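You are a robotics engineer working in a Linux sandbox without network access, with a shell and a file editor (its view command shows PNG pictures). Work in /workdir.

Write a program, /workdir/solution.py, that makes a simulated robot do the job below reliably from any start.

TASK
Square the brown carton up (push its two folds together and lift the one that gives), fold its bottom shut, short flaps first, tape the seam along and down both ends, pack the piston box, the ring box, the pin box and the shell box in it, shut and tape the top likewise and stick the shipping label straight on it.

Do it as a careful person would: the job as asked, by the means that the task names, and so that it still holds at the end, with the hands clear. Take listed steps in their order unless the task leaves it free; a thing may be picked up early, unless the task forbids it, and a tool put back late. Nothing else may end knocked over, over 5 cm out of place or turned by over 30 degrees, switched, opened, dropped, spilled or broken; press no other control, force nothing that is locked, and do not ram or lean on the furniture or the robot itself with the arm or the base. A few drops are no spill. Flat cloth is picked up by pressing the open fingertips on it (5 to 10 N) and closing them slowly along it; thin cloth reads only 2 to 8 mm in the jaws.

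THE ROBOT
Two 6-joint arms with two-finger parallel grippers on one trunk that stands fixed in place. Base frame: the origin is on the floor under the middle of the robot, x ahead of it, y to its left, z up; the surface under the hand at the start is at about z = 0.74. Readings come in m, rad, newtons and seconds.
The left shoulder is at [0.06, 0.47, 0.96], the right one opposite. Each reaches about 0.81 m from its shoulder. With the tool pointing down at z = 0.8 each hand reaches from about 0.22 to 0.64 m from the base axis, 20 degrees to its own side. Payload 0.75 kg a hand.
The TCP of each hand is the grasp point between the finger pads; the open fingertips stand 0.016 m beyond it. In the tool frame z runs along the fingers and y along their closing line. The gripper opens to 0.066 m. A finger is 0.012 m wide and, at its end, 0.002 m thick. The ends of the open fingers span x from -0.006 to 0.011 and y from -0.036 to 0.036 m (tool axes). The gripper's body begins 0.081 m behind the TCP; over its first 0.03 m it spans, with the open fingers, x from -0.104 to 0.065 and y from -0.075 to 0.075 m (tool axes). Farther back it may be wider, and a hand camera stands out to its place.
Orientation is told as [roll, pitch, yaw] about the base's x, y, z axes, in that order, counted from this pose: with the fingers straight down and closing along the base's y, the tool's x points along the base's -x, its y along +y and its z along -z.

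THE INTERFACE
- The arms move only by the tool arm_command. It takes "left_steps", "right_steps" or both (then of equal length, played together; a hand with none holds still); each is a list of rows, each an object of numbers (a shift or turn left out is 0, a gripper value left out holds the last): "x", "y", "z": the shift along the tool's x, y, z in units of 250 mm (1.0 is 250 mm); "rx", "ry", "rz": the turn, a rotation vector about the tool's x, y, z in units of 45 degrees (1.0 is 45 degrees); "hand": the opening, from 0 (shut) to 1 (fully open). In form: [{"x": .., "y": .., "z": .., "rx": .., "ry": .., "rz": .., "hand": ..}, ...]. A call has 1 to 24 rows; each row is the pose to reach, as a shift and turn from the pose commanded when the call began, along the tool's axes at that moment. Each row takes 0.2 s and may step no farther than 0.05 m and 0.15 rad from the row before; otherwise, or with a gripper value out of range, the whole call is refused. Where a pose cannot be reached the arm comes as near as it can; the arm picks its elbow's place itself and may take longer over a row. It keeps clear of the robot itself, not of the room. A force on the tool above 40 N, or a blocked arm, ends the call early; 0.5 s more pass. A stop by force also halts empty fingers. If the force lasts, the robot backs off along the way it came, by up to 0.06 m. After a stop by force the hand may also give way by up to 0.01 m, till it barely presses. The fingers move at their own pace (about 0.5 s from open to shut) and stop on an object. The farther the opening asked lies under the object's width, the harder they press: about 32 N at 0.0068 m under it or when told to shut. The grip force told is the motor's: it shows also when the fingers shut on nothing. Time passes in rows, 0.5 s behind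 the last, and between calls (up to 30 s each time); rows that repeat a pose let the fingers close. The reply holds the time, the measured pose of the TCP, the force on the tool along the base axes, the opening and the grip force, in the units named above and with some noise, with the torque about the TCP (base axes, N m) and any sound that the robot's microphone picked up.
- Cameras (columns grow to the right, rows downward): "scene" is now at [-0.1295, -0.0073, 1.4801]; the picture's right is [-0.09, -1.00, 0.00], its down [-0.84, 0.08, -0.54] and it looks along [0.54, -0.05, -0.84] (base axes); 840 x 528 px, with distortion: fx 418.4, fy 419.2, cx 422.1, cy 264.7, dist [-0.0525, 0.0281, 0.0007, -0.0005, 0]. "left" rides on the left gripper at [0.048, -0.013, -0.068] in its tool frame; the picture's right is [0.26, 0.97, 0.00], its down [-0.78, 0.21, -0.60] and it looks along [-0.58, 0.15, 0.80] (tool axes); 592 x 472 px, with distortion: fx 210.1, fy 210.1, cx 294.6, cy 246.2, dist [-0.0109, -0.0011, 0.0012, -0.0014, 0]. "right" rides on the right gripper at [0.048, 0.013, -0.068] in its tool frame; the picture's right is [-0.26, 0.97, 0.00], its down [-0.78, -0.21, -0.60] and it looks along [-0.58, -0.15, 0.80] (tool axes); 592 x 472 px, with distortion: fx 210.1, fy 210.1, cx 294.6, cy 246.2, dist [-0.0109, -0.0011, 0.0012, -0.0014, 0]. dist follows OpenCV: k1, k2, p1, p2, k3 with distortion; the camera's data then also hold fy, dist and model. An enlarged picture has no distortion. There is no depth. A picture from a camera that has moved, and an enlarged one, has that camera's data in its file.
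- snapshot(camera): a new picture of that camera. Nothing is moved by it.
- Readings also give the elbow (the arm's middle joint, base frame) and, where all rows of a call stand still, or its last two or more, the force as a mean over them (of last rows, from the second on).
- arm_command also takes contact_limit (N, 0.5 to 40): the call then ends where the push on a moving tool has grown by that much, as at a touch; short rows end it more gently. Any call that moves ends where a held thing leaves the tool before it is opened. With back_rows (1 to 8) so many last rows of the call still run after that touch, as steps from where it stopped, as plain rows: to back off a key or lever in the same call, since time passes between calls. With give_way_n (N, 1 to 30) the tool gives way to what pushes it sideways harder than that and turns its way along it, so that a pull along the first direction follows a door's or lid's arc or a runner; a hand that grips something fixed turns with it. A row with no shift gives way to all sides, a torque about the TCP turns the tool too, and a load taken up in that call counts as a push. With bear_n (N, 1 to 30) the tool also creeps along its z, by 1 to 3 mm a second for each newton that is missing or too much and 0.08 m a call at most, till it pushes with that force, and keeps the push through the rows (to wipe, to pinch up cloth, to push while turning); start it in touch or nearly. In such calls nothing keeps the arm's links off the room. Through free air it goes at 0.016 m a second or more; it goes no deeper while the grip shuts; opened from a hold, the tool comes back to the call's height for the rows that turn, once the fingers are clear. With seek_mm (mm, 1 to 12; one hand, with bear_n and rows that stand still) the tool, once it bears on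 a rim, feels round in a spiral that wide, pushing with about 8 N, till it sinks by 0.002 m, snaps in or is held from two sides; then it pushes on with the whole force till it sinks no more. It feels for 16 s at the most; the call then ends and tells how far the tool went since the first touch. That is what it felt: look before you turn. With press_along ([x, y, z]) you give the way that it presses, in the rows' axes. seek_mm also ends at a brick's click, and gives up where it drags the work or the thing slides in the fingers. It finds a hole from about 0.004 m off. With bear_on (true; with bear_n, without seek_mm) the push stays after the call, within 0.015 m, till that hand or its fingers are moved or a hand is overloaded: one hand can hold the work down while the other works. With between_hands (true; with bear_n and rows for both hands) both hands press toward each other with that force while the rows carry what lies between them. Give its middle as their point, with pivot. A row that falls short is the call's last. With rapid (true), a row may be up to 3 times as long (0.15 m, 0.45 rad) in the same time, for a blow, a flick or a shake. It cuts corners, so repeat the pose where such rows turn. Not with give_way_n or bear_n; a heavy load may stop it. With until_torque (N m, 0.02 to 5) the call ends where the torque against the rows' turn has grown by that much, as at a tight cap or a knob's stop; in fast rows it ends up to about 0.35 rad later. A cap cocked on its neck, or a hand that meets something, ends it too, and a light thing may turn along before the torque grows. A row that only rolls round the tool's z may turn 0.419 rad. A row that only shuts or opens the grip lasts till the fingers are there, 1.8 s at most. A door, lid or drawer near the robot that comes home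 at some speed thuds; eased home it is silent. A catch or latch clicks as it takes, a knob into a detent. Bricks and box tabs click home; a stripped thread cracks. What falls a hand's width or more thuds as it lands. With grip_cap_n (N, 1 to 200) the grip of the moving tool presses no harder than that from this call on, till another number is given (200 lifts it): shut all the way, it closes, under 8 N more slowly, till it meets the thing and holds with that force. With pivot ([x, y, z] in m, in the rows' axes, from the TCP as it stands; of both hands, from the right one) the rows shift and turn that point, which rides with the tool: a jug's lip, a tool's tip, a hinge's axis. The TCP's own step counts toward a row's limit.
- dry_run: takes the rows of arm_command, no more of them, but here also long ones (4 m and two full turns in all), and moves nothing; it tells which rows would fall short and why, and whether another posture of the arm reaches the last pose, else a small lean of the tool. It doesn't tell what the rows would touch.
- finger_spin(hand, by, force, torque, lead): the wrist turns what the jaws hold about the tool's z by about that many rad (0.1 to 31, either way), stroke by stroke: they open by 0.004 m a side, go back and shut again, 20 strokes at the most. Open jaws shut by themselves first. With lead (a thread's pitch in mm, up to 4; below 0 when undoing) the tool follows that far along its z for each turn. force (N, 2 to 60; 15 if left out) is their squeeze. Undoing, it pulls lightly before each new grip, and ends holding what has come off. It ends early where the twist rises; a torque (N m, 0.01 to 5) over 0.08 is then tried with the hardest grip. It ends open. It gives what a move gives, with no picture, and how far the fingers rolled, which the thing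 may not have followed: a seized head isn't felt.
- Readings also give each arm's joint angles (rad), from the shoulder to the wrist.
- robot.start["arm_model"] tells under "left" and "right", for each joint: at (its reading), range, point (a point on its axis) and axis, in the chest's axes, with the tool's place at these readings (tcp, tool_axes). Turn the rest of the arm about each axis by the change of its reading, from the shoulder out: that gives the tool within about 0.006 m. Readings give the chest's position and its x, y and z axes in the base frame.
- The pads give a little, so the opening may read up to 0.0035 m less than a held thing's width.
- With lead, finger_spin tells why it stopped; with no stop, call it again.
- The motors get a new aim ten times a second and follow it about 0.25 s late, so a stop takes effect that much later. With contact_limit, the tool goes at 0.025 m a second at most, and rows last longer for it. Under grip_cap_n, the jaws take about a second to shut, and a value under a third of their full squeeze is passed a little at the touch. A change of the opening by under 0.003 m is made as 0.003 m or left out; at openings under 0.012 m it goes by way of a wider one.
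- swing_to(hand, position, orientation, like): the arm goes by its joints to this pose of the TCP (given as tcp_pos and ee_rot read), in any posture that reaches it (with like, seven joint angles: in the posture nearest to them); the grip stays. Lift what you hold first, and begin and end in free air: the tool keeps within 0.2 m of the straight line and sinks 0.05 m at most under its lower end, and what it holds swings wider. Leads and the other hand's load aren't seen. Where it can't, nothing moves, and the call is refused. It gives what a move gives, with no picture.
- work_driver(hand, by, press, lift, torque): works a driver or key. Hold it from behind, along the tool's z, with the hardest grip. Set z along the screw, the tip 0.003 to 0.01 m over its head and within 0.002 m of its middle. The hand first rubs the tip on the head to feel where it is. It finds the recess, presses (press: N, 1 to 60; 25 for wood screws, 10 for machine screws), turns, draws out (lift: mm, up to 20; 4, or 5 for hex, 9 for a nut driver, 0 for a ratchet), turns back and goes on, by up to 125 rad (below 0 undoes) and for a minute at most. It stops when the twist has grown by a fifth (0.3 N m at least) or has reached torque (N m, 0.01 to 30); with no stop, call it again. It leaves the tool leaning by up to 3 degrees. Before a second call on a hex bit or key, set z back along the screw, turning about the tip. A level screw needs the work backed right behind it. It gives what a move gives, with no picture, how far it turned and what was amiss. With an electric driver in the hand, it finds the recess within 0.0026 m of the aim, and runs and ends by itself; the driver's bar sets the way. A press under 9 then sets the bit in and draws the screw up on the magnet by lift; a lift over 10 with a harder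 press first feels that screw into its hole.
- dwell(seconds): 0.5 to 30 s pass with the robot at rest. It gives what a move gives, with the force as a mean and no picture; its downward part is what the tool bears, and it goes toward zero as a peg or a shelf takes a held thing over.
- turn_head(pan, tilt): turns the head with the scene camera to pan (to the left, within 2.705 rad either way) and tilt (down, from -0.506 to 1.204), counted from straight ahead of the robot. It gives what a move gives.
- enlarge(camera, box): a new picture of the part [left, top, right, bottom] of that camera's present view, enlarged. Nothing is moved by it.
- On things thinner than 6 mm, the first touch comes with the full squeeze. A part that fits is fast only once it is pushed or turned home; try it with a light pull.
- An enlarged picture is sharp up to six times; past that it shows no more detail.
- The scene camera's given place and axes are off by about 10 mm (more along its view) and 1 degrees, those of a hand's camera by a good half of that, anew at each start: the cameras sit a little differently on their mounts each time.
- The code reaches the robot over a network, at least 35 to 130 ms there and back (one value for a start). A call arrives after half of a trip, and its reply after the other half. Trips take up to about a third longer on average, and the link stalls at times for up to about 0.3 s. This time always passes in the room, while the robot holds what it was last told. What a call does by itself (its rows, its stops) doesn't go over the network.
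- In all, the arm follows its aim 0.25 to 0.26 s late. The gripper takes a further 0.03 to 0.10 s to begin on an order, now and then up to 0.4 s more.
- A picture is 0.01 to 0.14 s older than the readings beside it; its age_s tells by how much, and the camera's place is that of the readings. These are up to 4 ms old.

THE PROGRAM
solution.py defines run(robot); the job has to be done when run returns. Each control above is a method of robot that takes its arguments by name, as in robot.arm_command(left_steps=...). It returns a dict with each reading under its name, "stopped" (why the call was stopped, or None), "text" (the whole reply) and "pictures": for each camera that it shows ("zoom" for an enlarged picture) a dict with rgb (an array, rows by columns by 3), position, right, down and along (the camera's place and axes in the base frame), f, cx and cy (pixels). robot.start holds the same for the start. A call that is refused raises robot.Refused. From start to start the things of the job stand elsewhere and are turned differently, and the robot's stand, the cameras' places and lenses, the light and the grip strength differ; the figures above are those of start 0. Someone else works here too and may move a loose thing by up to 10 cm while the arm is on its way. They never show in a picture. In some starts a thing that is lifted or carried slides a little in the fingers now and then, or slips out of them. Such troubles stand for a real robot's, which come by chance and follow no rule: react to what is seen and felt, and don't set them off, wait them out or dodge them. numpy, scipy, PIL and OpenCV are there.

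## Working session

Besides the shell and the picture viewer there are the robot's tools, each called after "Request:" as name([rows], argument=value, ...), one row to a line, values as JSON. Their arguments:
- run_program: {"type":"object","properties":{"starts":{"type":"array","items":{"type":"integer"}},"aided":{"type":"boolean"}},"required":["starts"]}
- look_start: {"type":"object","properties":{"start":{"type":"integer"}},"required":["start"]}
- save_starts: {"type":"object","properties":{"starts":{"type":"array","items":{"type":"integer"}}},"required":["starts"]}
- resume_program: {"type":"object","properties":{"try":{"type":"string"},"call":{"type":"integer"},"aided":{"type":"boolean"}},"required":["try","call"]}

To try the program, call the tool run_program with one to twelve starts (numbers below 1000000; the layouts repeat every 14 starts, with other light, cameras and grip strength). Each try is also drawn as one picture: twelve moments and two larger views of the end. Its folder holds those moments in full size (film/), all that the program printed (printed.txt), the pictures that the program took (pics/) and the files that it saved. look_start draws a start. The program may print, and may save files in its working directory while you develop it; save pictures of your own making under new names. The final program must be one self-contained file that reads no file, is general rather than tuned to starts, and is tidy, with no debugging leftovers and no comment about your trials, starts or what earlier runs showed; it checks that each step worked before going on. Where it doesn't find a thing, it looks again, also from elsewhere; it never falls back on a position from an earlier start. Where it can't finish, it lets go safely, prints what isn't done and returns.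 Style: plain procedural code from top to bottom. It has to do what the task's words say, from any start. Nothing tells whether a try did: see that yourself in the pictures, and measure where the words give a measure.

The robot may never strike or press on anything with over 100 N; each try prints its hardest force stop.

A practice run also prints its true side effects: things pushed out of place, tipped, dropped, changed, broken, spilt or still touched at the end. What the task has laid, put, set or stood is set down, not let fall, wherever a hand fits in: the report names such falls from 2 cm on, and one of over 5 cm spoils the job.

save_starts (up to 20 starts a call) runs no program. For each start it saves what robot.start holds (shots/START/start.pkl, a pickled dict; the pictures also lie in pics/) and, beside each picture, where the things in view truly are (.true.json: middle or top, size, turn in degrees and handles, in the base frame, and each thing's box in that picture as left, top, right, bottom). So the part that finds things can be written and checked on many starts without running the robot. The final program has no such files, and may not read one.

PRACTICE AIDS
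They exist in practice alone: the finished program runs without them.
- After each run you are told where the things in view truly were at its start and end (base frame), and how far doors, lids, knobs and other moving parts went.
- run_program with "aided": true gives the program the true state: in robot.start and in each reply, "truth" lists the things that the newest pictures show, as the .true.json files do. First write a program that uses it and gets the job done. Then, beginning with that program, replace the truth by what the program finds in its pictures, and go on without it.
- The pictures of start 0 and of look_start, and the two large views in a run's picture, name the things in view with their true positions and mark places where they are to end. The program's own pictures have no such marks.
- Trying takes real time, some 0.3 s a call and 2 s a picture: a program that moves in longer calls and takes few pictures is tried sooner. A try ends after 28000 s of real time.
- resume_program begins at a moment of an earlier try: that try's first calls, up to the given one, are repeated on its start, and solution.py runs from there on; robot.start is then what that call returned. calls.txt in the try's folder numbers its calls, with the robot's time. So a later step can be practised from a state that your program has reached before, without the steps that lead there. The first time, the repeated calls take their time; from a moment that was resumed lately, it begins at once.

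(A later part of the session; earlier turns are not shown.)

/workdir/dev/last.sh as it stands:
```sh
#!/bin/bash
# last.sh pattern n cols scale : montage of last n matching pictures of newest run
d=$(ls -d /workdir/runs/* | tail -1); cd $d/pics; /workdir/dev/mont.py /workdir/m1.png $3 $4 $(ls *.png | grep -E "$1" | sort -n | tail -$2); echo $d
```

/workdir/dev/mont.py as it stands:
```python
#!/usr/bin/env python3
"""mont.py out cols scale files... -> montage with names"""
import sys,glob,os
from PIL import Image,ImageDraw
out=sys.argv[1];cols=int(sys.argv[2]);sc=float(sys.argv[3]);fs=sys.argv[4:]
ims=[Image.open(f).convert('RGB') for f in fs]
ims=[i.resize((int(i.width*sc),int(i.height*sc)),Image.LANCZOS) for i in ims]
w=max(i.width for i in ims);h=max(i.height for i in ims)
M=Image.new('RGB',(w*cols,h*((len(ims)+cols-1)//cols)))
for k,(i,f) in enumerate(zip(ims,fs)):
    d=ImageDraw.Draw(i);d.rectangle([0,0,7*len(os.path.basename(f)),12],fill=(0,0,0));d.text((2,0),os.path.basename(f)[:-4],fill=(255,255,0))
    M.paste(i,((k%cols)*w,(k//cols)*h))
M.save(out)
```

Request:
resume_program(try="008_start6", call=32, aided=true)

```text
start 6: the program ran to its end; ended at 68 s after 26 calls; force stops 0; side effects: none; picture: runs/013_start6/film.png
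truly, at the start (base frame, m): brown carton middle [0.415, 0.035, 0.742], turned -90.0 degrees; piston box middle [0.56, 0.275, 0.766], turned -33.0 degrees; brown carton inside top [0.37, 0.035, 0.818], turned -90.0 degrees; ring box middle [0.335, 0.339, 0.75], turned -177.0 degrees; pin box middle [0.611, 0.187, 0.752], turned -18.0 degrees; shell box middle [0.448, 0.37, 0.754], turned -120.0 degrees; shipping label middle [0.615, -0.31, 0.815], turned -90.0 degrees; brown carton back bottom flap middle [0.326, -0.115, 0.751], turned to 0.0 degrees (shut 90.0, open 0.0); brown carton back wall middle [0.415, -0.115, 0.751], turned to 178.0 degrees (shut 90.0, open 0.0); brown carton front bottom flap middle [0.326, 0.035, 0.742], turned to 0.0 degrees (shut 90.0, open 0.0); brown carton left bottom flap middle [0.33, 0.065, 0.748], turned to 0.0 degrees (shut 90.0, open 0.0); brown carton left wall middle [0.415, 0.065, 0.748], turned to 2.0 degrees (shut 90.0, open 0.0); brown carton back top flap middle [0.504, -0.115, 0.751], turned to 0.0 degrees (shut 90.0, open 0.0); brown carton front top flap middle [0.504, 0.035, 0.742], turned to 0.0 degrees (shut 90.0, open 0.0); brown carton left top flap middle [0.5, 0.065, 0.748], turned to 0.0 degrees (shut 90.0, open 0.0); label feeder middle [0.641, -0.31, 0.777], turned -90.0 degrees
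truly, at the end (base frame, m): brown carton middle [0.305, 0.002, 0.866], turned -92.0 degrees; piston box middle [0.56, 0.275, 0.766], turned -33.0 degrees; brown carton inside top [0.381, -0.001, 0.911], turned -92.0 degrees; ring box middle [0.335, 0.339, 0.75], turned -177.0 degrees; pin box middle [0.611, 0.187, 0.752], turned -18.0 degrees; shell box middle [0.448, 0.37, 0.754], turned -120.0 degrees; shipping label middle [0.615, -0.31, 0.815], turned -90.0 degrees; brown carton right bottom flap middle [0.379, -0.071, 0.923], turned to 74.9 degrees (shut 90.0, open 0.0); brown carton left bottom flap middle [0.384, 0.069, 0.923], turned to 74.6 degrees (shut 90.0, open 0.0); brown carton back bottom flap middle [0.458, -0.003, 0.955], turned to 0.0 degrees (shut 90.0, open 0.0); brown carton front bottom flap middle [0.304, 0.002, 0.955], turned to -1.5 degrees (shut 90.0, open 0.0); brown carton right wall middle [0.378, -0.107, 0.866], turned to 89.8 degrees (shut 90.0, open 0.0); brown carton left wall middle [0.385, 0.106, 0.866], turned to 89.8 degrees (shut 90.0, open 0.0); brown carton back wall middle [0.458, -0.003, 0.866], turned to 90.2 degrees (shut 90.0, open 0.0); brown carton right top flap middle [0.378, -0.107, 0.782], turned to -0.0 degrees (shut 90.0, open 0.0); brown carton left top flap middle [0.385, 0.106, 0.782], turned to -0.0 degrees (shut 90.0, open 0.0)
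truly, parts that move: brown carton back bottom flap turns from 90 (shut) to 0 (open) degrees: 0 at the start, 0 to 0 on the way, 0 at the end; brown carton back wall turns from 90 (shut) to 0 (open) degrees: 178 at the start, 45 to 178 on the way, 90.2 at the end; brown carton front bottom flap turns from 90 (shut) to 0 (open) degrees: 0 at the start, -5.5 to 0.3 on the way, -1.5 at the end; brown carton left bottom flap turns from 90 (shut) to 0 (open) degrees: 0 at the start, 0 to 144.1 on the way, 74.6 at the end; brown carton left wall turns from 90 (shut) to 0 (open) degrees: 2 at the start, 2 to 135 on the way, 89.8 at the end; brown carton back top flap turns from 90 (shut) to 0 (open) degrees: 0 at the start, 0 to 0 on the way, 0 at the end; brown carton front top flap turns from 90 (shut) to 0 (open) degrees: 0 at the start, 0 to 1.1 on the way, 1.1 at the end; brown carton left top flap turns from 90 (shut) to 0 (open) degrees: 0 at the start, 0 to 0 on the way, -0 at the end
#33  bbf=0.0 btf=0.0 bw=45.0 fbf=0.3 lbf=0.0 lw=135.0 rbf=0.0 rtf=-0.0 rw=135.0 [0.427, 0.051, 0.742] -90.0 0
#35  bbf=0.0 btf=0.0 bw=96.3 lbf=0.0 ltf=0.0 lw=83.7 rbf=0.0 rtf=-0.0 rw=83.7 [0.426, 0.065, 0.742] -91.0 0
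{'backwb': [0.426, 0.049, 0.895], 'leftwl': [0.427, 0.164, 0.818], 'rightwr': [0.425, -0.05, 0.818]}
[ 0.257  0.517  1.96   1.232  0.906 -2.264] [ 0.562  0.576  1.819  1.356  0.716 -2.079]
#40  l p [0.424 0.186 0.824] lag mm [ 4 -4  4] deg [-0.5 -0.8  0.1] F [-4.2, 4.4, 3.1] o 0.0601 0.3
#40  r p [ 0.421 -0.058  0.828] lag mm [3 7 0] deg [ 0.4  0.1 -0.2] F [-5.0, -6.0, -0.2] o 0.0601 0.1
#41  bbf=0.0 btf=0.0 bw=96.3 lbf=0.0 ltf=0.0 lw=83.7 rbf=0.0 rtf=-0.0 rw=83.7 [0.426, 0.074, 0.742] -92.0 0
#43  l p [0.382 0.123 0.88 ] lag mm [-6 -5  3] deg [-0.2 -0.1 -0.7] F [1.6, 4.4, 1.1] o 0.0601 0.5
#43  r p [ 0.38  -0.124  0.872] lag mm [-4  6 11] deg [ 1.  -0.7  0.5] F [2.6, -3.7, -5.2] o 0.0601 0.4
#44  bw=87.8 fbf=0.3 ftf=1.1 lbf=0.0 ltf=0.0 lw=92.2 rbf=0.0 rtf=-0.0 rw=92.2 [0.312, 0.001, 0.882] -92.0 96
{'backwb': [0.465, 0.002, 0.867], 'leftwl': [0.392, 0.109, 0.876], 'rightwr': [0.385, -0.105, 0.873]}
#47  bw=87.2 fbf=0.3 ftf=1.1 lbf=0.0 ltf=0.0 lw=92.8 rbf=0.0 rtf=-0.0 rw=92.8 [0.309, 0.002, 0.866] -93.0 90
{'backwb': [0.463, 0.001, 0.866], 'leftwl': [0.391, 0.108, 0.866], 'rightwr': [0.38, -0.105, 0.866]}
MARK 47  t=52
#53  l p [0.384 0.062 0.931] lag mm [ 1 -1  2] deg [ 0.5 -0.1 -0.3] F [-2.2, 2.1, 2.7] o 0.0 22.1
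#53  r p [ 0.383 -0.06   0.933] lag mm [ 2 -1  0] deg [-0.3 -0.   0.4] F [-3.6, -1.6, 2.8] o 0.0 20.0
#54  bbf=0.0 bw=87.6 fbf=0.1 lbf=88.6 ltf=0.0 lw=92.4 rbf=90.5 rtf=-0.0 rw=92.4 [0.308, 0.002, 0.866] -93.0 90
#55  l p [0.384 0.08  0.895] lag mm [ 1 -1 -1] deg [ 0.6 -0.3 -0.3] F [-1.4, 2.0, 3.8] o 0.0 21.5
#55  r p [ 0.382 -0.078  0.895] lag mm [ 3 -1  0] deg [-0.2 -0.2  0.2] F [-3.1, -2.5, 2.0] o 0.0 19.8
#56  bbf=0.0 bw=89.1 fbf=-5.5 lbf=144.1 ltf=0.0 lw=90.9 rbf=143.9 rtf=-0.0 rw=90.9 [0.305, 0.002, 0.866] -93.0 90
#57  l p [0.387 0.065 0.971] lag mm [-2  0 21] deg [-1.8 -1.6  0.2] F [4.4, -4.4, 0.5] o 0.0 21.6
#57  r p [ 0.384 -0.064  0.969] lag mm [ 1 -1 23] deg [ 1.9 -1.7  0.1] F [5.2, 5.5, 1.0] o 0.0 19.6
#58  bbf=0.0 bw=90.2 fbf=-1.5 lbf=74.6 ltf=-0.0 lw=89.8 rbf=74.9 rtf=-0.0 rw=89.8 [0.305, 0.002, 0.866] -92.0 90
MARK 58  t=68
```

```bash
cd /workdir; dev/last.sh scene 6 3 0.75
```

```text
/workdir/runs/013_start6
```

View /workdir/m1.png

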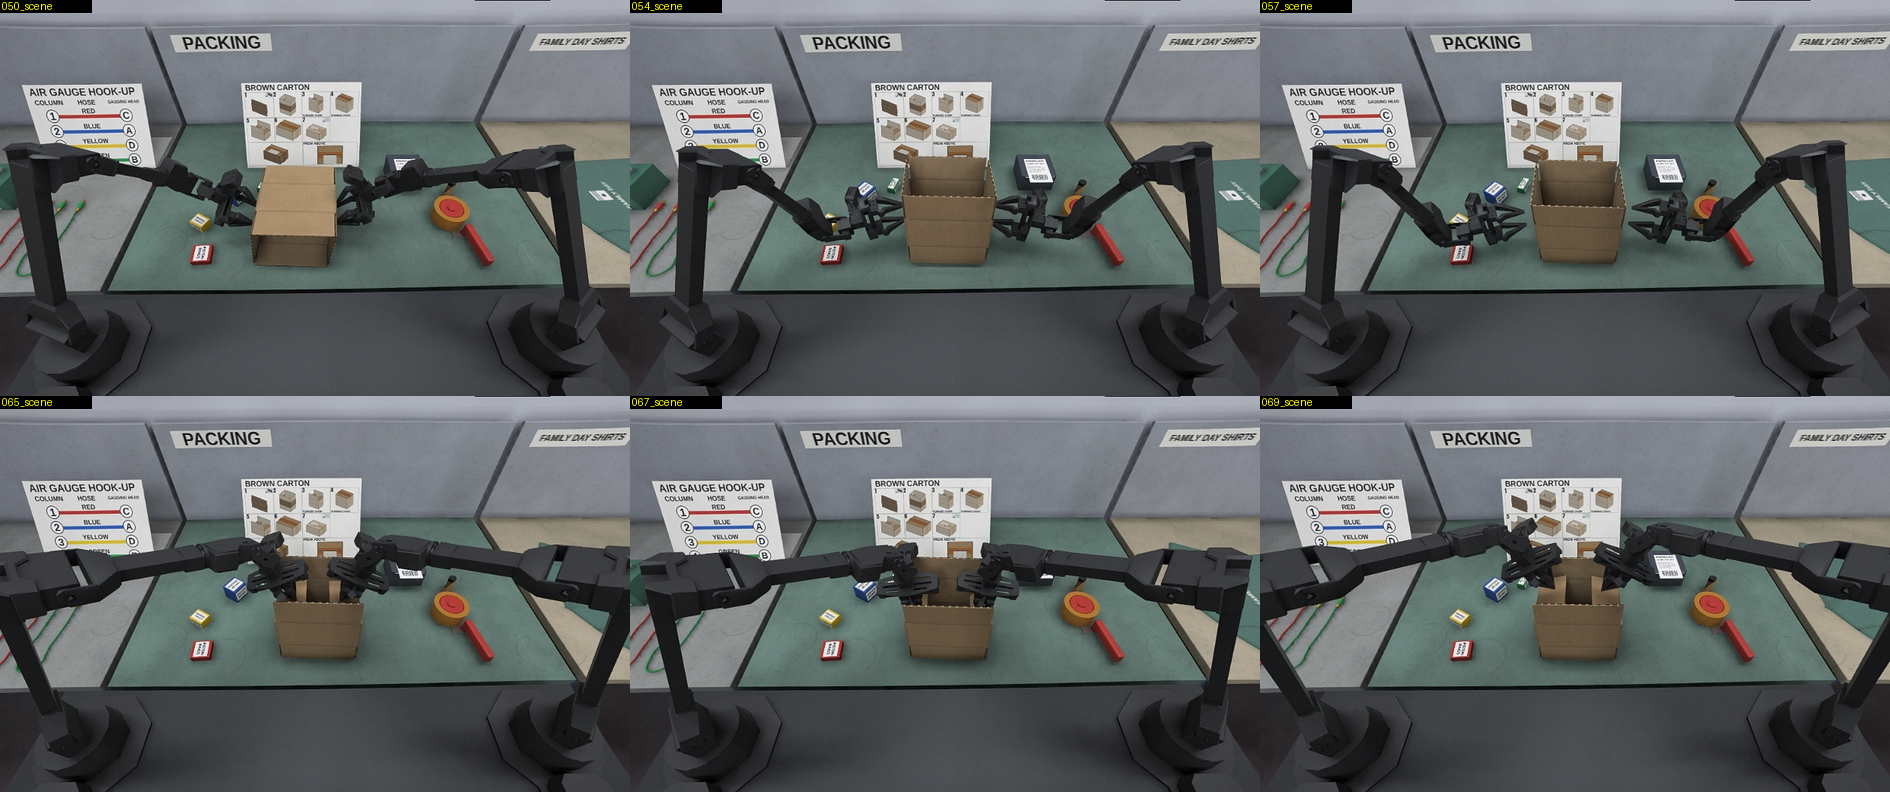

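```bash
cd /workdir; ls; cat dev/core.py
```

```text
__pycache__
dev
m1.png
m2.png
pics
runs
shots
solution.py
start0
import numpy as np
import cv2
from scipy.spatial.transform import Rotation

TABLE = 0.74
DOWN = np.diag([-1.0, 1.0, -1.0])
SIDE = {'left': -1.0, 'right': 1.0}
HANDS = ('left', 'right')
JOINT_RANGE = np.array([[-3.05, 3.05], [-1.81, 1.22], [0.035, 3.1], [-3.05, 3.05], [-1.83, 2.19], [-3.05, 3.05]])
UPPER_ARM, ARM_OFFSET, FOREARM, HAND_LENGTH = 0.3059, 0.1970, 0.3, 0.1998
TIP = 0.016
S = {}


def vec(*a):
    return np.array(a, float)


def unit(v):
    return np.asarray(v, float) / np.linalg.norm(v)


def rot(axis, deg):
    if isinstance(axis, str):
        axis = np.eye(3)['xyz'.index(axis)]
    return Rotation.from_rotvec(unit(axis) * np.radians(deg)).as_matrix()


def pose(p=(0, 0, 0), R=None):
    T = np.eye(4)
    T[:3, 3] = p
    if R is not None:
        T[:3, :3] = R
    return T


def inv(T):
    return pose(-T[:3, :3].T @ T[:3, 3], T[:3, :3].T)


def apply(T, P):
    return np.asarray(P, float) @ T[:3, :3].T + T[:3, 3]


def shifted(T, d):
    return pose(T[:3, 3] + d, T[:3, :3])


def turn_between(A, B):
    return Rotation.from_matrix(A[:3, :3].T @ B[:3, :3]).as_rotvec()


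def blend(A, B, t):
    return pose(A[:3, 3] + t * (B[:3, 3] - A[:3, 3]), A[:3, :3] @ Rotation.from_rotvec(t * turn_between(A, B)).as_matrix())


def axes(z, y=None, x=None):
    z = unit(z)
    if y is not None:
        x = unit(np.cross(y, z))
    y = unit(np.cross(z, x))
    return np.c_[np.cross(y, z), y, z]


def at_tip(p, R):
    return pose(np.asarray(p, float) - R[:, 2] * TIP, R)


def shoulder(hand):
    return vec(0.06, -0.47 * SIDE[hand], 0.96)


def forward(hand, q):
    s, d = SIDE[hand], np.degrees(q)
    R1 = rot('z', s * d[0])
    elbow = shoulder(hand) + R1 @ rot('y', d[1] + np.degrees(ARM_OFFSET)) @ vec(0, 0, UPPER_ARM)
    R3 = R1 @ rot('y', d[1] + d[2])
    wrist = elbow + R3[:, 2] * FOREARM
    R = R3 @ rot('z', s * d[3]) @ rot('y', d[4]) @ rot('z', s * d[5])
    return pose(wrist + R[:, 2] * HAND_LENGTH, R)


def postures(hand, T):
    s = SIDE[hand]
    w = T[:3, 3] - T[:3, 2] * HAND_LENGTH - shoulder(hand)
    reach = np.linalg.norm(w)
    c = (reach ** 2 - UPPER_ARM ** 2 - FOREARM ** 2) / (2 * UPPER_ARM * FOREARM)
    if abs(c) > 1:
        return []
    bend, heading = np.arccos(c), np.arctan2(w[1], w[0])
    upper = np.arctan2(np.hypot(w[0], w[1]), w[2]) - np.arctan2(FOREARM * np.sin(bend), UPPER_ARM + FOREARM * c)
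    M = (rot('z', np.degrees(heading)) @ rot('y', np.degrees(upper + bend))).T @ T[:3, :3]
    out = []
    for k in (1, -1):
        q = vec(s * heading, upper - ARM_OFFSET, bend + ARM_OFFSET, s * np.arctan2(k * M[1, 2], k * M[0, 2]),
                k * np.arccos(np.clip(M[2, 2], -1, 1)), s * np.arctan2(k * M[2, 1], -k * M[2, 0]))
        if np.all(q > JOINT_RANGE[:, 0]) and np.all(q < JOINT_RANGE[:, 1]):
            out.append(q)
    return out


def joints(hand):
    return np.delete(S['now'][hand + '_joint angles'], 2)


def measured(hand):
    r = S['now']
    return pose(r[hand + '_tcp_pos'], Rotation.from_euler('xyz', r[hand + '_ee_rot']).as_matrix() @ DOWN)


def call(name, **args):
    r = getattr(S['robot'], name)(**args)
    if 'clock' in r:
        S['now'] = r
    trace(name, args, r)
    return r


def swing(hand, T, like=None):
    args = {}
    if like is not None:
        args['like'] = [float(a) for a in np.insert(like, 2, 0.0)]
    r = call('swing_to', hand=hand, position=T[:3, 3].tolist(),
             orientation=Rotation.from_matrix(T[:3, :3] @ DOWN).as_euler('xyz').tolist(), **args)
    S['aim'][hand] = measured(hand) if r['stopped'] else T
    return r


def play(paths, grips=None, **options):
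    """Send rows of absolute poses, 24 to a call. Returns why it stopped, or None."""
    grips = grips or {}
    n = len(next(iter(paths.values())))
    for a in range(0, n, 24):
        args = {}
        for hand, path in paths.items():
            rows = []
            for T in path[a:a + 24]:
                d = inv(S['aim'][hand]) @ T
                row = dict(zip(('x', 'y', 'z'), (d[:3, 3] / 0.25).tolist()))
                row.update(zip(('rx', 'ry', 'rz'), (turn_between(np.eye(4), d) / (np.pi / 4)).tolist()))
                if hand in grips:
                    row['hand'] = float(np.clip(grips[hand] / 0.066, 0, 1))
                rows.append(row)
            args[hand + '_steps'] = rows
        r = call('arm_command', **args, **options)
        for hand, path in paths.items():
            S['aim'][hand] = measured(hand) if r['stopped'] else path[a:a + 24][-1]
        if r['stopped']:
            return r['stopped']
    return None


def move(goals, speed=0.2, grips=None, turn=0.7, **options):
    """Straight moves through the given poses, all hands in step."""
    goals = {h: (g if isinstance(g, list) else [g]) for h, g in goals.items()}
    last = {h: S['aim'][h] for h in goals}
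    paths = {h: [] for h in goals}
    for i in range(max(len(g) for g in goals.values())):
        to = {h: g[min(i, len(g) - 1)] for h, g in goals.items()}
        n = max(max(np.linalg.norm(to[h][:3, 3] - last[h][:3, 3]) / (0.2 * speed),
                    np.linalg.norm(turn_between(last[h], to[h])) / (0.2 * turn)) for h in goals)
        n = max(1, int(np.ceil(n)))
        for h in goals:
            paths[h] += [blend(last[h], to[h], (k + 1) / n) for k in range(n)]
        last = to
    return play(paths, grips, **options)


def grip(hand, width, rows=2, **options):
    return play({hand: [S['aim'][hand]] * rows}, {hand: width}, **options)


def picture(camera='scene'):
    return call('snapshot', camera=camera)['pictures'][camera]
```

```bash
cd /workdir; cat dev/devtools.py; cat dev/e1.py; cat dev/x.sh; cat dev/last.sh; cat dev/cam.py; ls runs
```

```text
import pickle, os, sys, time
np.set_printoptions(precision=3, suppress=True, linewidth=200)
LOG = []
def trace(name, args, r):
    S['n'] = S.get('n', 0) + 1
    if 'truth' in r:
        S.setdefault('truth', {})
        S['seen'] = [t['name'] for t in r['truth']]
        for t in r['truth']:
            S['truth'][t['name']] = t
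    with open('log.pkl', 'ab') as f:
        pickle.dump((S['n'], name, args, {k: v for k, v in r.items() if k != 'pictures'}, {h: S['aim'][h].copy() for h in HANDS}), f)
    if r.get('stopped'):
        print('  #%d %s STOPPED: %s' % (S['n'], name, r['stopped'][11:90]))
    extra = [l for l in r['text'].split('\n') if l.split(':')[0] not in KNOWN and 'allow a turn' not in l and l != 'taken' and 'of its own' not in l and not l.startswith('stop') and 'mean force' not in l]
    if extra:
        print('  #%d %s' % (S['n'], ' | '.join(extra)[:400]))
KNOWN = {'clock', 'chest position', 'chest axes', 'head pan, tilt'} | {h + '_' + k for h in HANDS for k in ('tcp_pos', 'ee_rot', 'wrist_force', 'wrist_torque', 'opening', 'grasp_force', 'joint angles', 'elbow')}
def begin(robot, resume=None):
    if resume:
        S.update(pickle.load(open('/workdir/runs/%s/state_%d.pkl' % resume, 'rb')))
        S['robot'] = robot
        if 'clock' in robot.start: S['now'] = robot.start
        return
    S.update(robot=robot, now=robot.start, n=0)
    S['aim'] = {h: measured(h) for h in HANDS}
    S['truth'] = {t['name']: t for t in robot.start.get('truth', [])}
def mark(tag=''):
    pickle.dump({k: ({a: b for a, b in v.items() if a != 'pictures'} if k == 'now' else v) for k, v in S.items() if k != 'robot'}, open('state_%d.pkl' % S['n'], 'wb'))
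    print('MARK', S['n'], tag, 't=%.0f' % S['now']['clock'])
def show(hand, tag=''):
    M = measured(hand); A = S['aim'][hand]; r = S['now']
    print('#%d %s %s p' % (S['n'], tag, hand[0]), M[:3, 3], 'lag mm', np.round((A[:3, 3] - M[:3, 3]) * 1000).astype(int), 'deg', np.round(np.degrees(M[:3, :3] @ turn_between(M, A)), 1), 'F', r[hand + '_wrist_force'], 'o', r[hand + '_opening'], r[hand + '_grasp_force'])
def angles(tag=''):
    out = []
    for n in S.get('seen', []):
        t = S['truth'][n]
        if 'now' in t:
            out.append('%s=%.1f' % (''.join(w[0] for w in n.split()[2:]), t['now']))
    c = S['truth'].get('brown carton', {})
    print('#%d %s' % (S['n'], tag), ' '.join(sorted(out)), c.get('centre'), c.get('yaw'), c.get('tilt'))
def zoom(P, half, camera='scene'):
    p = S.get('lastscene')
    if p is None or camera != 'scene':
        p = picture(camera)
        if camera == 'scene': S['lastscene'] = {k: v for k, v in p.items() if k != 'rgb'}
    d = np.array(P) - p['position']; z = d @ p['along']
    u, v, w = p['cx'] + p['f'] * (d @ p['right']) / z, p['cy'] + p['f'] * (d @ p['down']) / z, half * p['f'] / z
    return call('enlarge', camera=camera, box=[int(max(0, u - w)), int(max(0, v - w * .63)), int(min(839, u + w)), int(min(527, v + w * .63))])['pictures']['zoom']
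def look_pose(hand, pos, target, up=(0, 0, -1)):
    al = unit(np.array(target, float) - pos); ri = unit(np.cross(al, up)); dn = np.cross(al, ri)
    s = -SIDE[hand]
    C = np.array([[s * 0.2588, 0.9659, 0], [-0.775, s * 0.2077, -0.597], [-0.577, s * 0.1545, 0.802]]).T
    u, _, vt = np.linalg.svd(np.c_[ri, dn, al] @ C.T); R = u @ vt
    return pose(np.array(pos) - R @ vec(0.048, -s * 0.013, -0.068), R)
def hzoom(hand, box):
    return call('enlarge', camera=hand, box=box)

def arc(a, r, x=0.415, y0=-0.075):
    return at_tip((x, y0 - r * np.cos(np.radians(a)), 0.745 + r * np.sin(np.radians(a))), rot('x', 45) @ rot('z', 90) @ DOWN)
def walls():
    return {n.split()[2] + n.split()[-1][0] + n.split()[-2][0]: t['centre'] for n, t in S['truth'].items() if n in S['seen'] and 'wall' in n}
def on_face(B, c, n, u, tilt):
    R = rot(u, tilt) @ axes(n, y=u)
    corner = vec(0.009 if R[:, 0] @ n > 0 else -0.006, 0, TIP)
    reach = (R @ corner) @ n
    return B @ pose(np.array(c) - R[:, 2] * TIP - np.array(n) * (reach - TIP * (R[:, 2] @ n)), R)
def run(robot):
    begin(robot, ('008_start6', 32))
    move({'right': [arc(147, 0.135)]}, 0.05); angles()
    move({'right': [arc(120, 0.14), arc(100, 0.14), arc(80, 0.15), arc(65, 0.18)]}, 0.1); picture(); angles(); print(walls())
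    c = S['truth']['brown carton']; B = pose((c['centre'][0], c['centre'][1], 0.818), rot('z', c['yaw'] + 90))
    def both(B, gap, tilt):
        return {'left': on_face(B, (0, 0.1085 + gap, 0), vec(0, -1, 0), vec(1, 0, 0), tilt), 'right': on_face(B, (0, -0.1085 - gap, 0), vec(0, 1, 0), vec(-1, 0, 0), tilt)}
    g = both(B, 0.03, 40)
    swing('left', shifted(g['left'], (0, 0, 0.06))); grip('left', 0.06); grip('right', 0.06)
    move(g); print(joints('left'), joints('right'))
    move(both(B, -0.008, 40), 0.04); show('left'); show('right'); picture(); angles()
    path = {'left': [], 'right': []}
    for t in np.linspace(0, 1, 10)[1:]:
        a = 90 * t
        h = 0.128 * np.sin(np.radians(a)) + 0.0785 * np.cos(np.radians(a)) + 0.015 * min(1, 4 * t)
        Bt = pose(B[:3, 3] * (1 - t) + t * vec(0.38, 0, 0), rot('z', (c['yaw'] + 90) * (1 - t)) @ rot('y', a)); Bt[2, 3] = 0.74 + h
        for k, T in both(Bt, -0.008, 40 - 55 * t).items(): path[k].append(T)
    move(path, 0.08, turn=0.4); show('left'); show('right'); picture(); angles(); print(walls())
    Bt[2, 3] = 0.867
    move(both(Bt, -0.008, -15), 0.04); move(both(Bt, 0.03, -15), 0.05); picture(); angles(); print(walls())
    mark()
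    def flap(s, a, r, tilt):
        p = vec(0.388, s * (0.105 - r * np.sin(np.radians(a)) + 0.0045 * np.cos(np.radians(a))), 0.914 + r * np.cos(np.radians(a)) + 0.0045 * np.sin(np.radians(a)))
        return at_tip(p, rot('x', -s * tilt) @ rot('y', -10) @ DOWN)
    move({h: shifted(S['aim'][h], (0, -SIDE[h] * 0.02, 0.1)) for h in HANDS})
    for h in HANDS: swing(h, flap(-SIDE[h], -25, 0.07, 40)); grip(h, 0)
    for way in ([(0, 0.062, 40), (30, 0.06, 35), (60, 0.055, 30), (90, 0.05, 22)], [(120, 0.045, 15), (146, 0.045, 10)], [(120, 0.045, 15), (90, 0.05, 20), (40, 0.08, 30)]):
        move({h: [flap(-SIDE[h], *w) for w in way] for h in HANDS}, 0.06); show('left'); show('right'); picture(); angles()
    mark()
#!/bin/bash
# x.sh exp.py : solution.py = core + devtools + experiment
cd /workdir; cat dev/core.py dev/devtools.py "$@" > solution.py; python3 -m py_compile solution.py
#!/bin/bash
# last.sh pattern n cols scale : montage of last n matching pictures of newest run
d=$(ls -d /workdir/runs/* | tail -1); cd $d/pics; /workdir/dev/mont.py /workdir/m1.png $3 $4 $(ls *.png | grep -E "$1" | sort -n | tail -$2); echo $d
import json,numpy as np,cv2
from PIL import Image
def load(path):
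    path=path.replace('.png','')
    p=json.load(open(path+'.json'))
    p={k:(np.array(v) if isinstance(v,list) else v) for k,v in p.items()}
    p['rgb']=np.array(Image.open(path+'.png').convert('RGB'))
    return p
def KD(p):
    return np.array([[p['f'],0,p['cx']],[0,p.get('fy',p['f']),p['cy']],[0,0,1.]]),np.array(p.get('dist',np.zeros(5)),float)
def RC(p):
    R=np.c_[p['right'],p['down'],p['along']];u,_,vt=np.linalg.svd(R);return u@vt
def proj(p,P):
    K,D=KD(p);P=np.asarray(P,float);c=(P.reshape(-1,3)-p['position'])@RC(p)
    x=c[:,0]/c[:,2];y=c[:,1]/c[:,2];r2=x*x+y*y;k=1+D[0]*r2+D[1]*r2*r2
    xd=x*k+2*D[2]*x*y+D[3]*(r2+2*x*x);yd=y*k+D[2]*(r2+2*y*y)+2*D[3]*x*y
    return np.c_[K[0,0]*xd+K[0,2],K[1,1]*yd+K[1,2]].reshape(P.shape[:-1]+(2,))
def ray(p,uv):
    K,D=KD(p);q=cv2.undistortPoints(np.array(uv,float).reshape(-1,1,2),K,D).reshape(-1,2)
    d=np.c_[q,np.ones(len(q))]@RC(p).T;return d/np.linalg.norm(d,axis=1)[:,None]
def onz(p,uv,z):
    d=ray(p,uv);return p['position']+d*((z-p['position'][2])/d[:,2])[:,None]
def ortho(p,z,x0,x1,y0,y1,res=0.0005,grid=0.02):
    X,Y=np.meshgrid(np.arange(x1,x0,-res),np.arange(y1,y0,-res),indexing='ij')
    uv=proj(p,np.dstack([X,Y,np.full_like(X,z)])).astype(np.float32)
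    im=cv2.remap(p['rgb'],uv[...,0],uv[...,1],cv2.INTER_CUBIC)
    if grid:
        for x in np.arange(np.ceil(x0/grid)*grid,x1,grid):
            r=int((x1-x)/res);im[r:r+1,::3]=(255,255,0);cv2.putText(im,'%.2f'%x,(0,r),0,0.35,(255,255,0))
        for y in np.arange(np.ceil(y0/grid)*grid,y1,grid):
            c=int((y1-y)/res);im[::3,c:c+1]=(255,255,0);cv2.putText(im,'%.2f'%y,(c,10),0,0.35,(255,255,0))
    return im
import pickle
def log(run):
    f=open(f'/workdir/runs/{run}/log.pkl','rb');L={}
    while True:
        try: e=pickle.load(f);L[e[0]]=e
        except EOFError: return L
def reading(L,n):
    while 'clock' not in L[n][3]: n-=1
    return L[n][3]
002_start6
003_start6
004_start6
005_start6
006_start6
007_start6
008_start6
009_start6
010_start6
011_start6
012_start6
013_start6
```

View /workdir/start0/pics/000_scene.png

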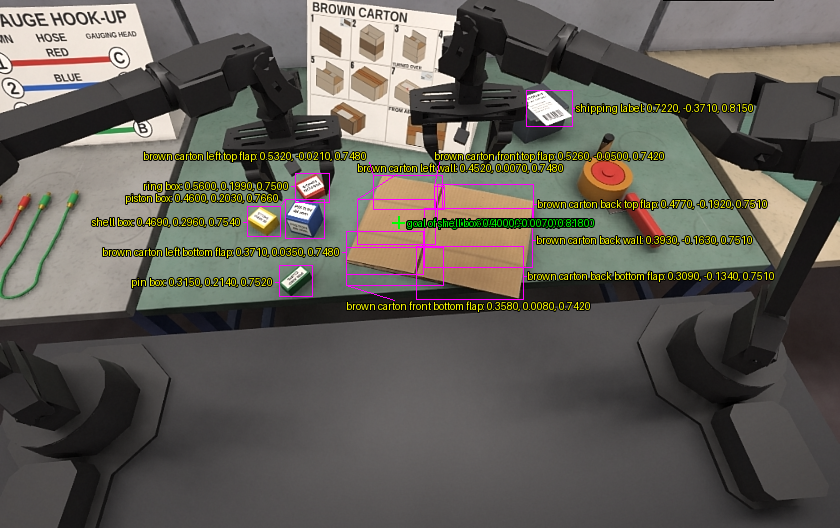

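```bash
cd /workdir; ls runs/013_start6 runs/013_start6/pics; cat runs/013_start6/printed.txt; cat shots/6/*scene.true.json | head -150; ls shots/6 shots/6/pics 2>/dev/null
```

```text
runs/013_start6:
calls.txt
film
film.png
log.pkl
pics
printed.txt
solution.py
state_47.pkl
state_58.pkl

runs/013_start6/pics:
040_zoom.json
040_zoom.png
043_scene.json
043_scene.png
050_scene.json
050_scene.png
054_scene.json
054_scene.png
057_scene.json
057_scene.png
065_scene.json
065_scene.png
067_scene.json
067_scene.png
069_scene.json
069_scene.png
#33  bbf=0.0 btf=0.0 bw=45.0 fbf=0.3 lbf=0.0 lw=135.0 rbf=0.0 rtf=-0.0 rw=135.0 [0.427, 0.051, 0.742] -90.0 0
#35  bbf=0.0 btf=0.0 bw=96.3 lbf=0.0 ltf=0.0 lw=83.7 rbf=0.0 rtf=-0.0 rw=83.7 [0.426, 0.065, 0.742] -91.0 0
{'backwb': [0.426, 0.049, 0.895], 'leftwl': [0.427, 0.164, 0.818], 'rightwr': [0.425, -0.05, 0.818]}
[ 0.257  0.517  1.96   1.232  0.906 -2.264] [ 0.562  0.576  1.819  1.356  0.716 -2.079]
#40  l p [0.424 0.186 0.824] lag mm [ 4 -4  4] deg [-0.5 -0.8  0.1] F [-4.2, 4.4, 3.1] o 0.0601 0.3
#40  r p [ 0.421 -0.058  0.828] lag mm [3 7 0] deg [ 0.4  0.1 -0.2] F [-5.0, -6.0, -0.2] o 0.0601 0.1
#41  bbf=0.0 btf=0.0 bw=96.3 lbf=0.0 ltf=0.0 lw=83.7 rbf=0.0 rtf=-0.0 rw=83.7 [0.426, 0.074, 0.742] -92.0 0
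#43  l p [0.382 0.123 0.88 ] lag mm [-6 -5  3] deg [-0.2 -0.1 -0.7] F [1.6, 4.4, 1.1] o 0.0601 0.5
#43  r p [ 0.38  -0.124  0.872] lag mm [-4  6 11] deg [ 1.  -0.7  0.5] F [2.6, -3.7, -5.2] o 0.0601 0.4
#44  bw=87.8 fbf=0.3 ftf=1.1 lbf=0.0 ltf=0.0 lw=92.2 rbf=0.0 rtf=-0.0 rw=92.2 [0.312, 0.001, 0.882] -92.0 96
{'backwb': [0.465, 0.002, 0.867], 'leftwl': [0.392, 0.109, 0.876], 'rightwr': [0.385, -0.105, 0.873]}
#47  bw=87.2 fbf=0.3 ftf=1.1 lbf=0.0 ltf=0.0 lw=92.8 rbf=0.0 rtf=-0.0 rw=92.8 [0.309, 0.002, 0.866] -93.0 90
{'backwb': [0.463, 0.001, 0.866], 'leftwl': [0.391, 0.108, 0.866], 'rightwr': [0.38, -0.105, 0.866]}
MARK 47  t=52
#53  l p [0.384 0.062 0.931] lag mm [ 1 -1  2] deg [ 0.5 -0.1 -0.3] F [-2.2, 2.1, 2.7] o 0.0 22.1
#53  r p [ 0.383 -0.06   0.933] lag mm [ 2 -1  0] deg [-0.3 -0.   0.4] F [-3.6, -1.6, 2.8] o 0.0 20.0
#54  bbf=0.0 bw=87.6 fbf=0.1 lbf=88.6 ltf=0.0 lw=92.4 rbf=90.5 rtf=-0.0 rw=92.4 [0.308, 0.002, 0.866] -93.0 90
#55  l p [0.384 0.08  0.895] lag mm [ 1 -1 -1] deg [ 0.6 -0.3 -0.3] F [-1.4, 2.0, 3.8] o 0.0 21.5
#55  r p [ 0.382 -0.078  0.895] lag mm [ 3 -1  0] deg [-0.2 -0.2  0.2] F [-3.1, -2.5, 2.0] o 0.0 19.8
#56  bbf=0.0 bw=89.1 fbf=-5.5 lbf=144.1 ltf=0.0 lw=90.9 rbf=143.9 rtf=-0.0 rw=90.9 [0.305, 0.002, 0.866] -93.0 90
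#57  l p [0.387 0.065 0.971] lag mm [-2  0 21] deg [-1.8 -1.6  0.2] F [4.4, -4.4, 0.5] o 0.0 21.6
#57  r p [ 0.384 -0.064  0.969] lag mm [ 1 -1 23] deg [ 1.9 -1.7  0.1] F [5.2, 5.5, 1.0] o 0.0 19.6
#58  bbf=0.0 bw=90.2 fbf=-1.5 lbf=74.6 ltf=-0.0 lw=89.8 rbf=74.9 rtf=-0.0 rw=89.8 [0.305, 0.002, 0.866] -92.0 90
MARK 58  t=68
shots/6:
pics
start.pkl

shots/6/pics:
000_left.json
000_left.png
000_left.true.json
000_right.json
000_right.png
000_right.true.json
000_scene.json
000_scene.png
000_scene.true.jsoncat: 'shots/6/*scene.true.json': No such file or directory
```

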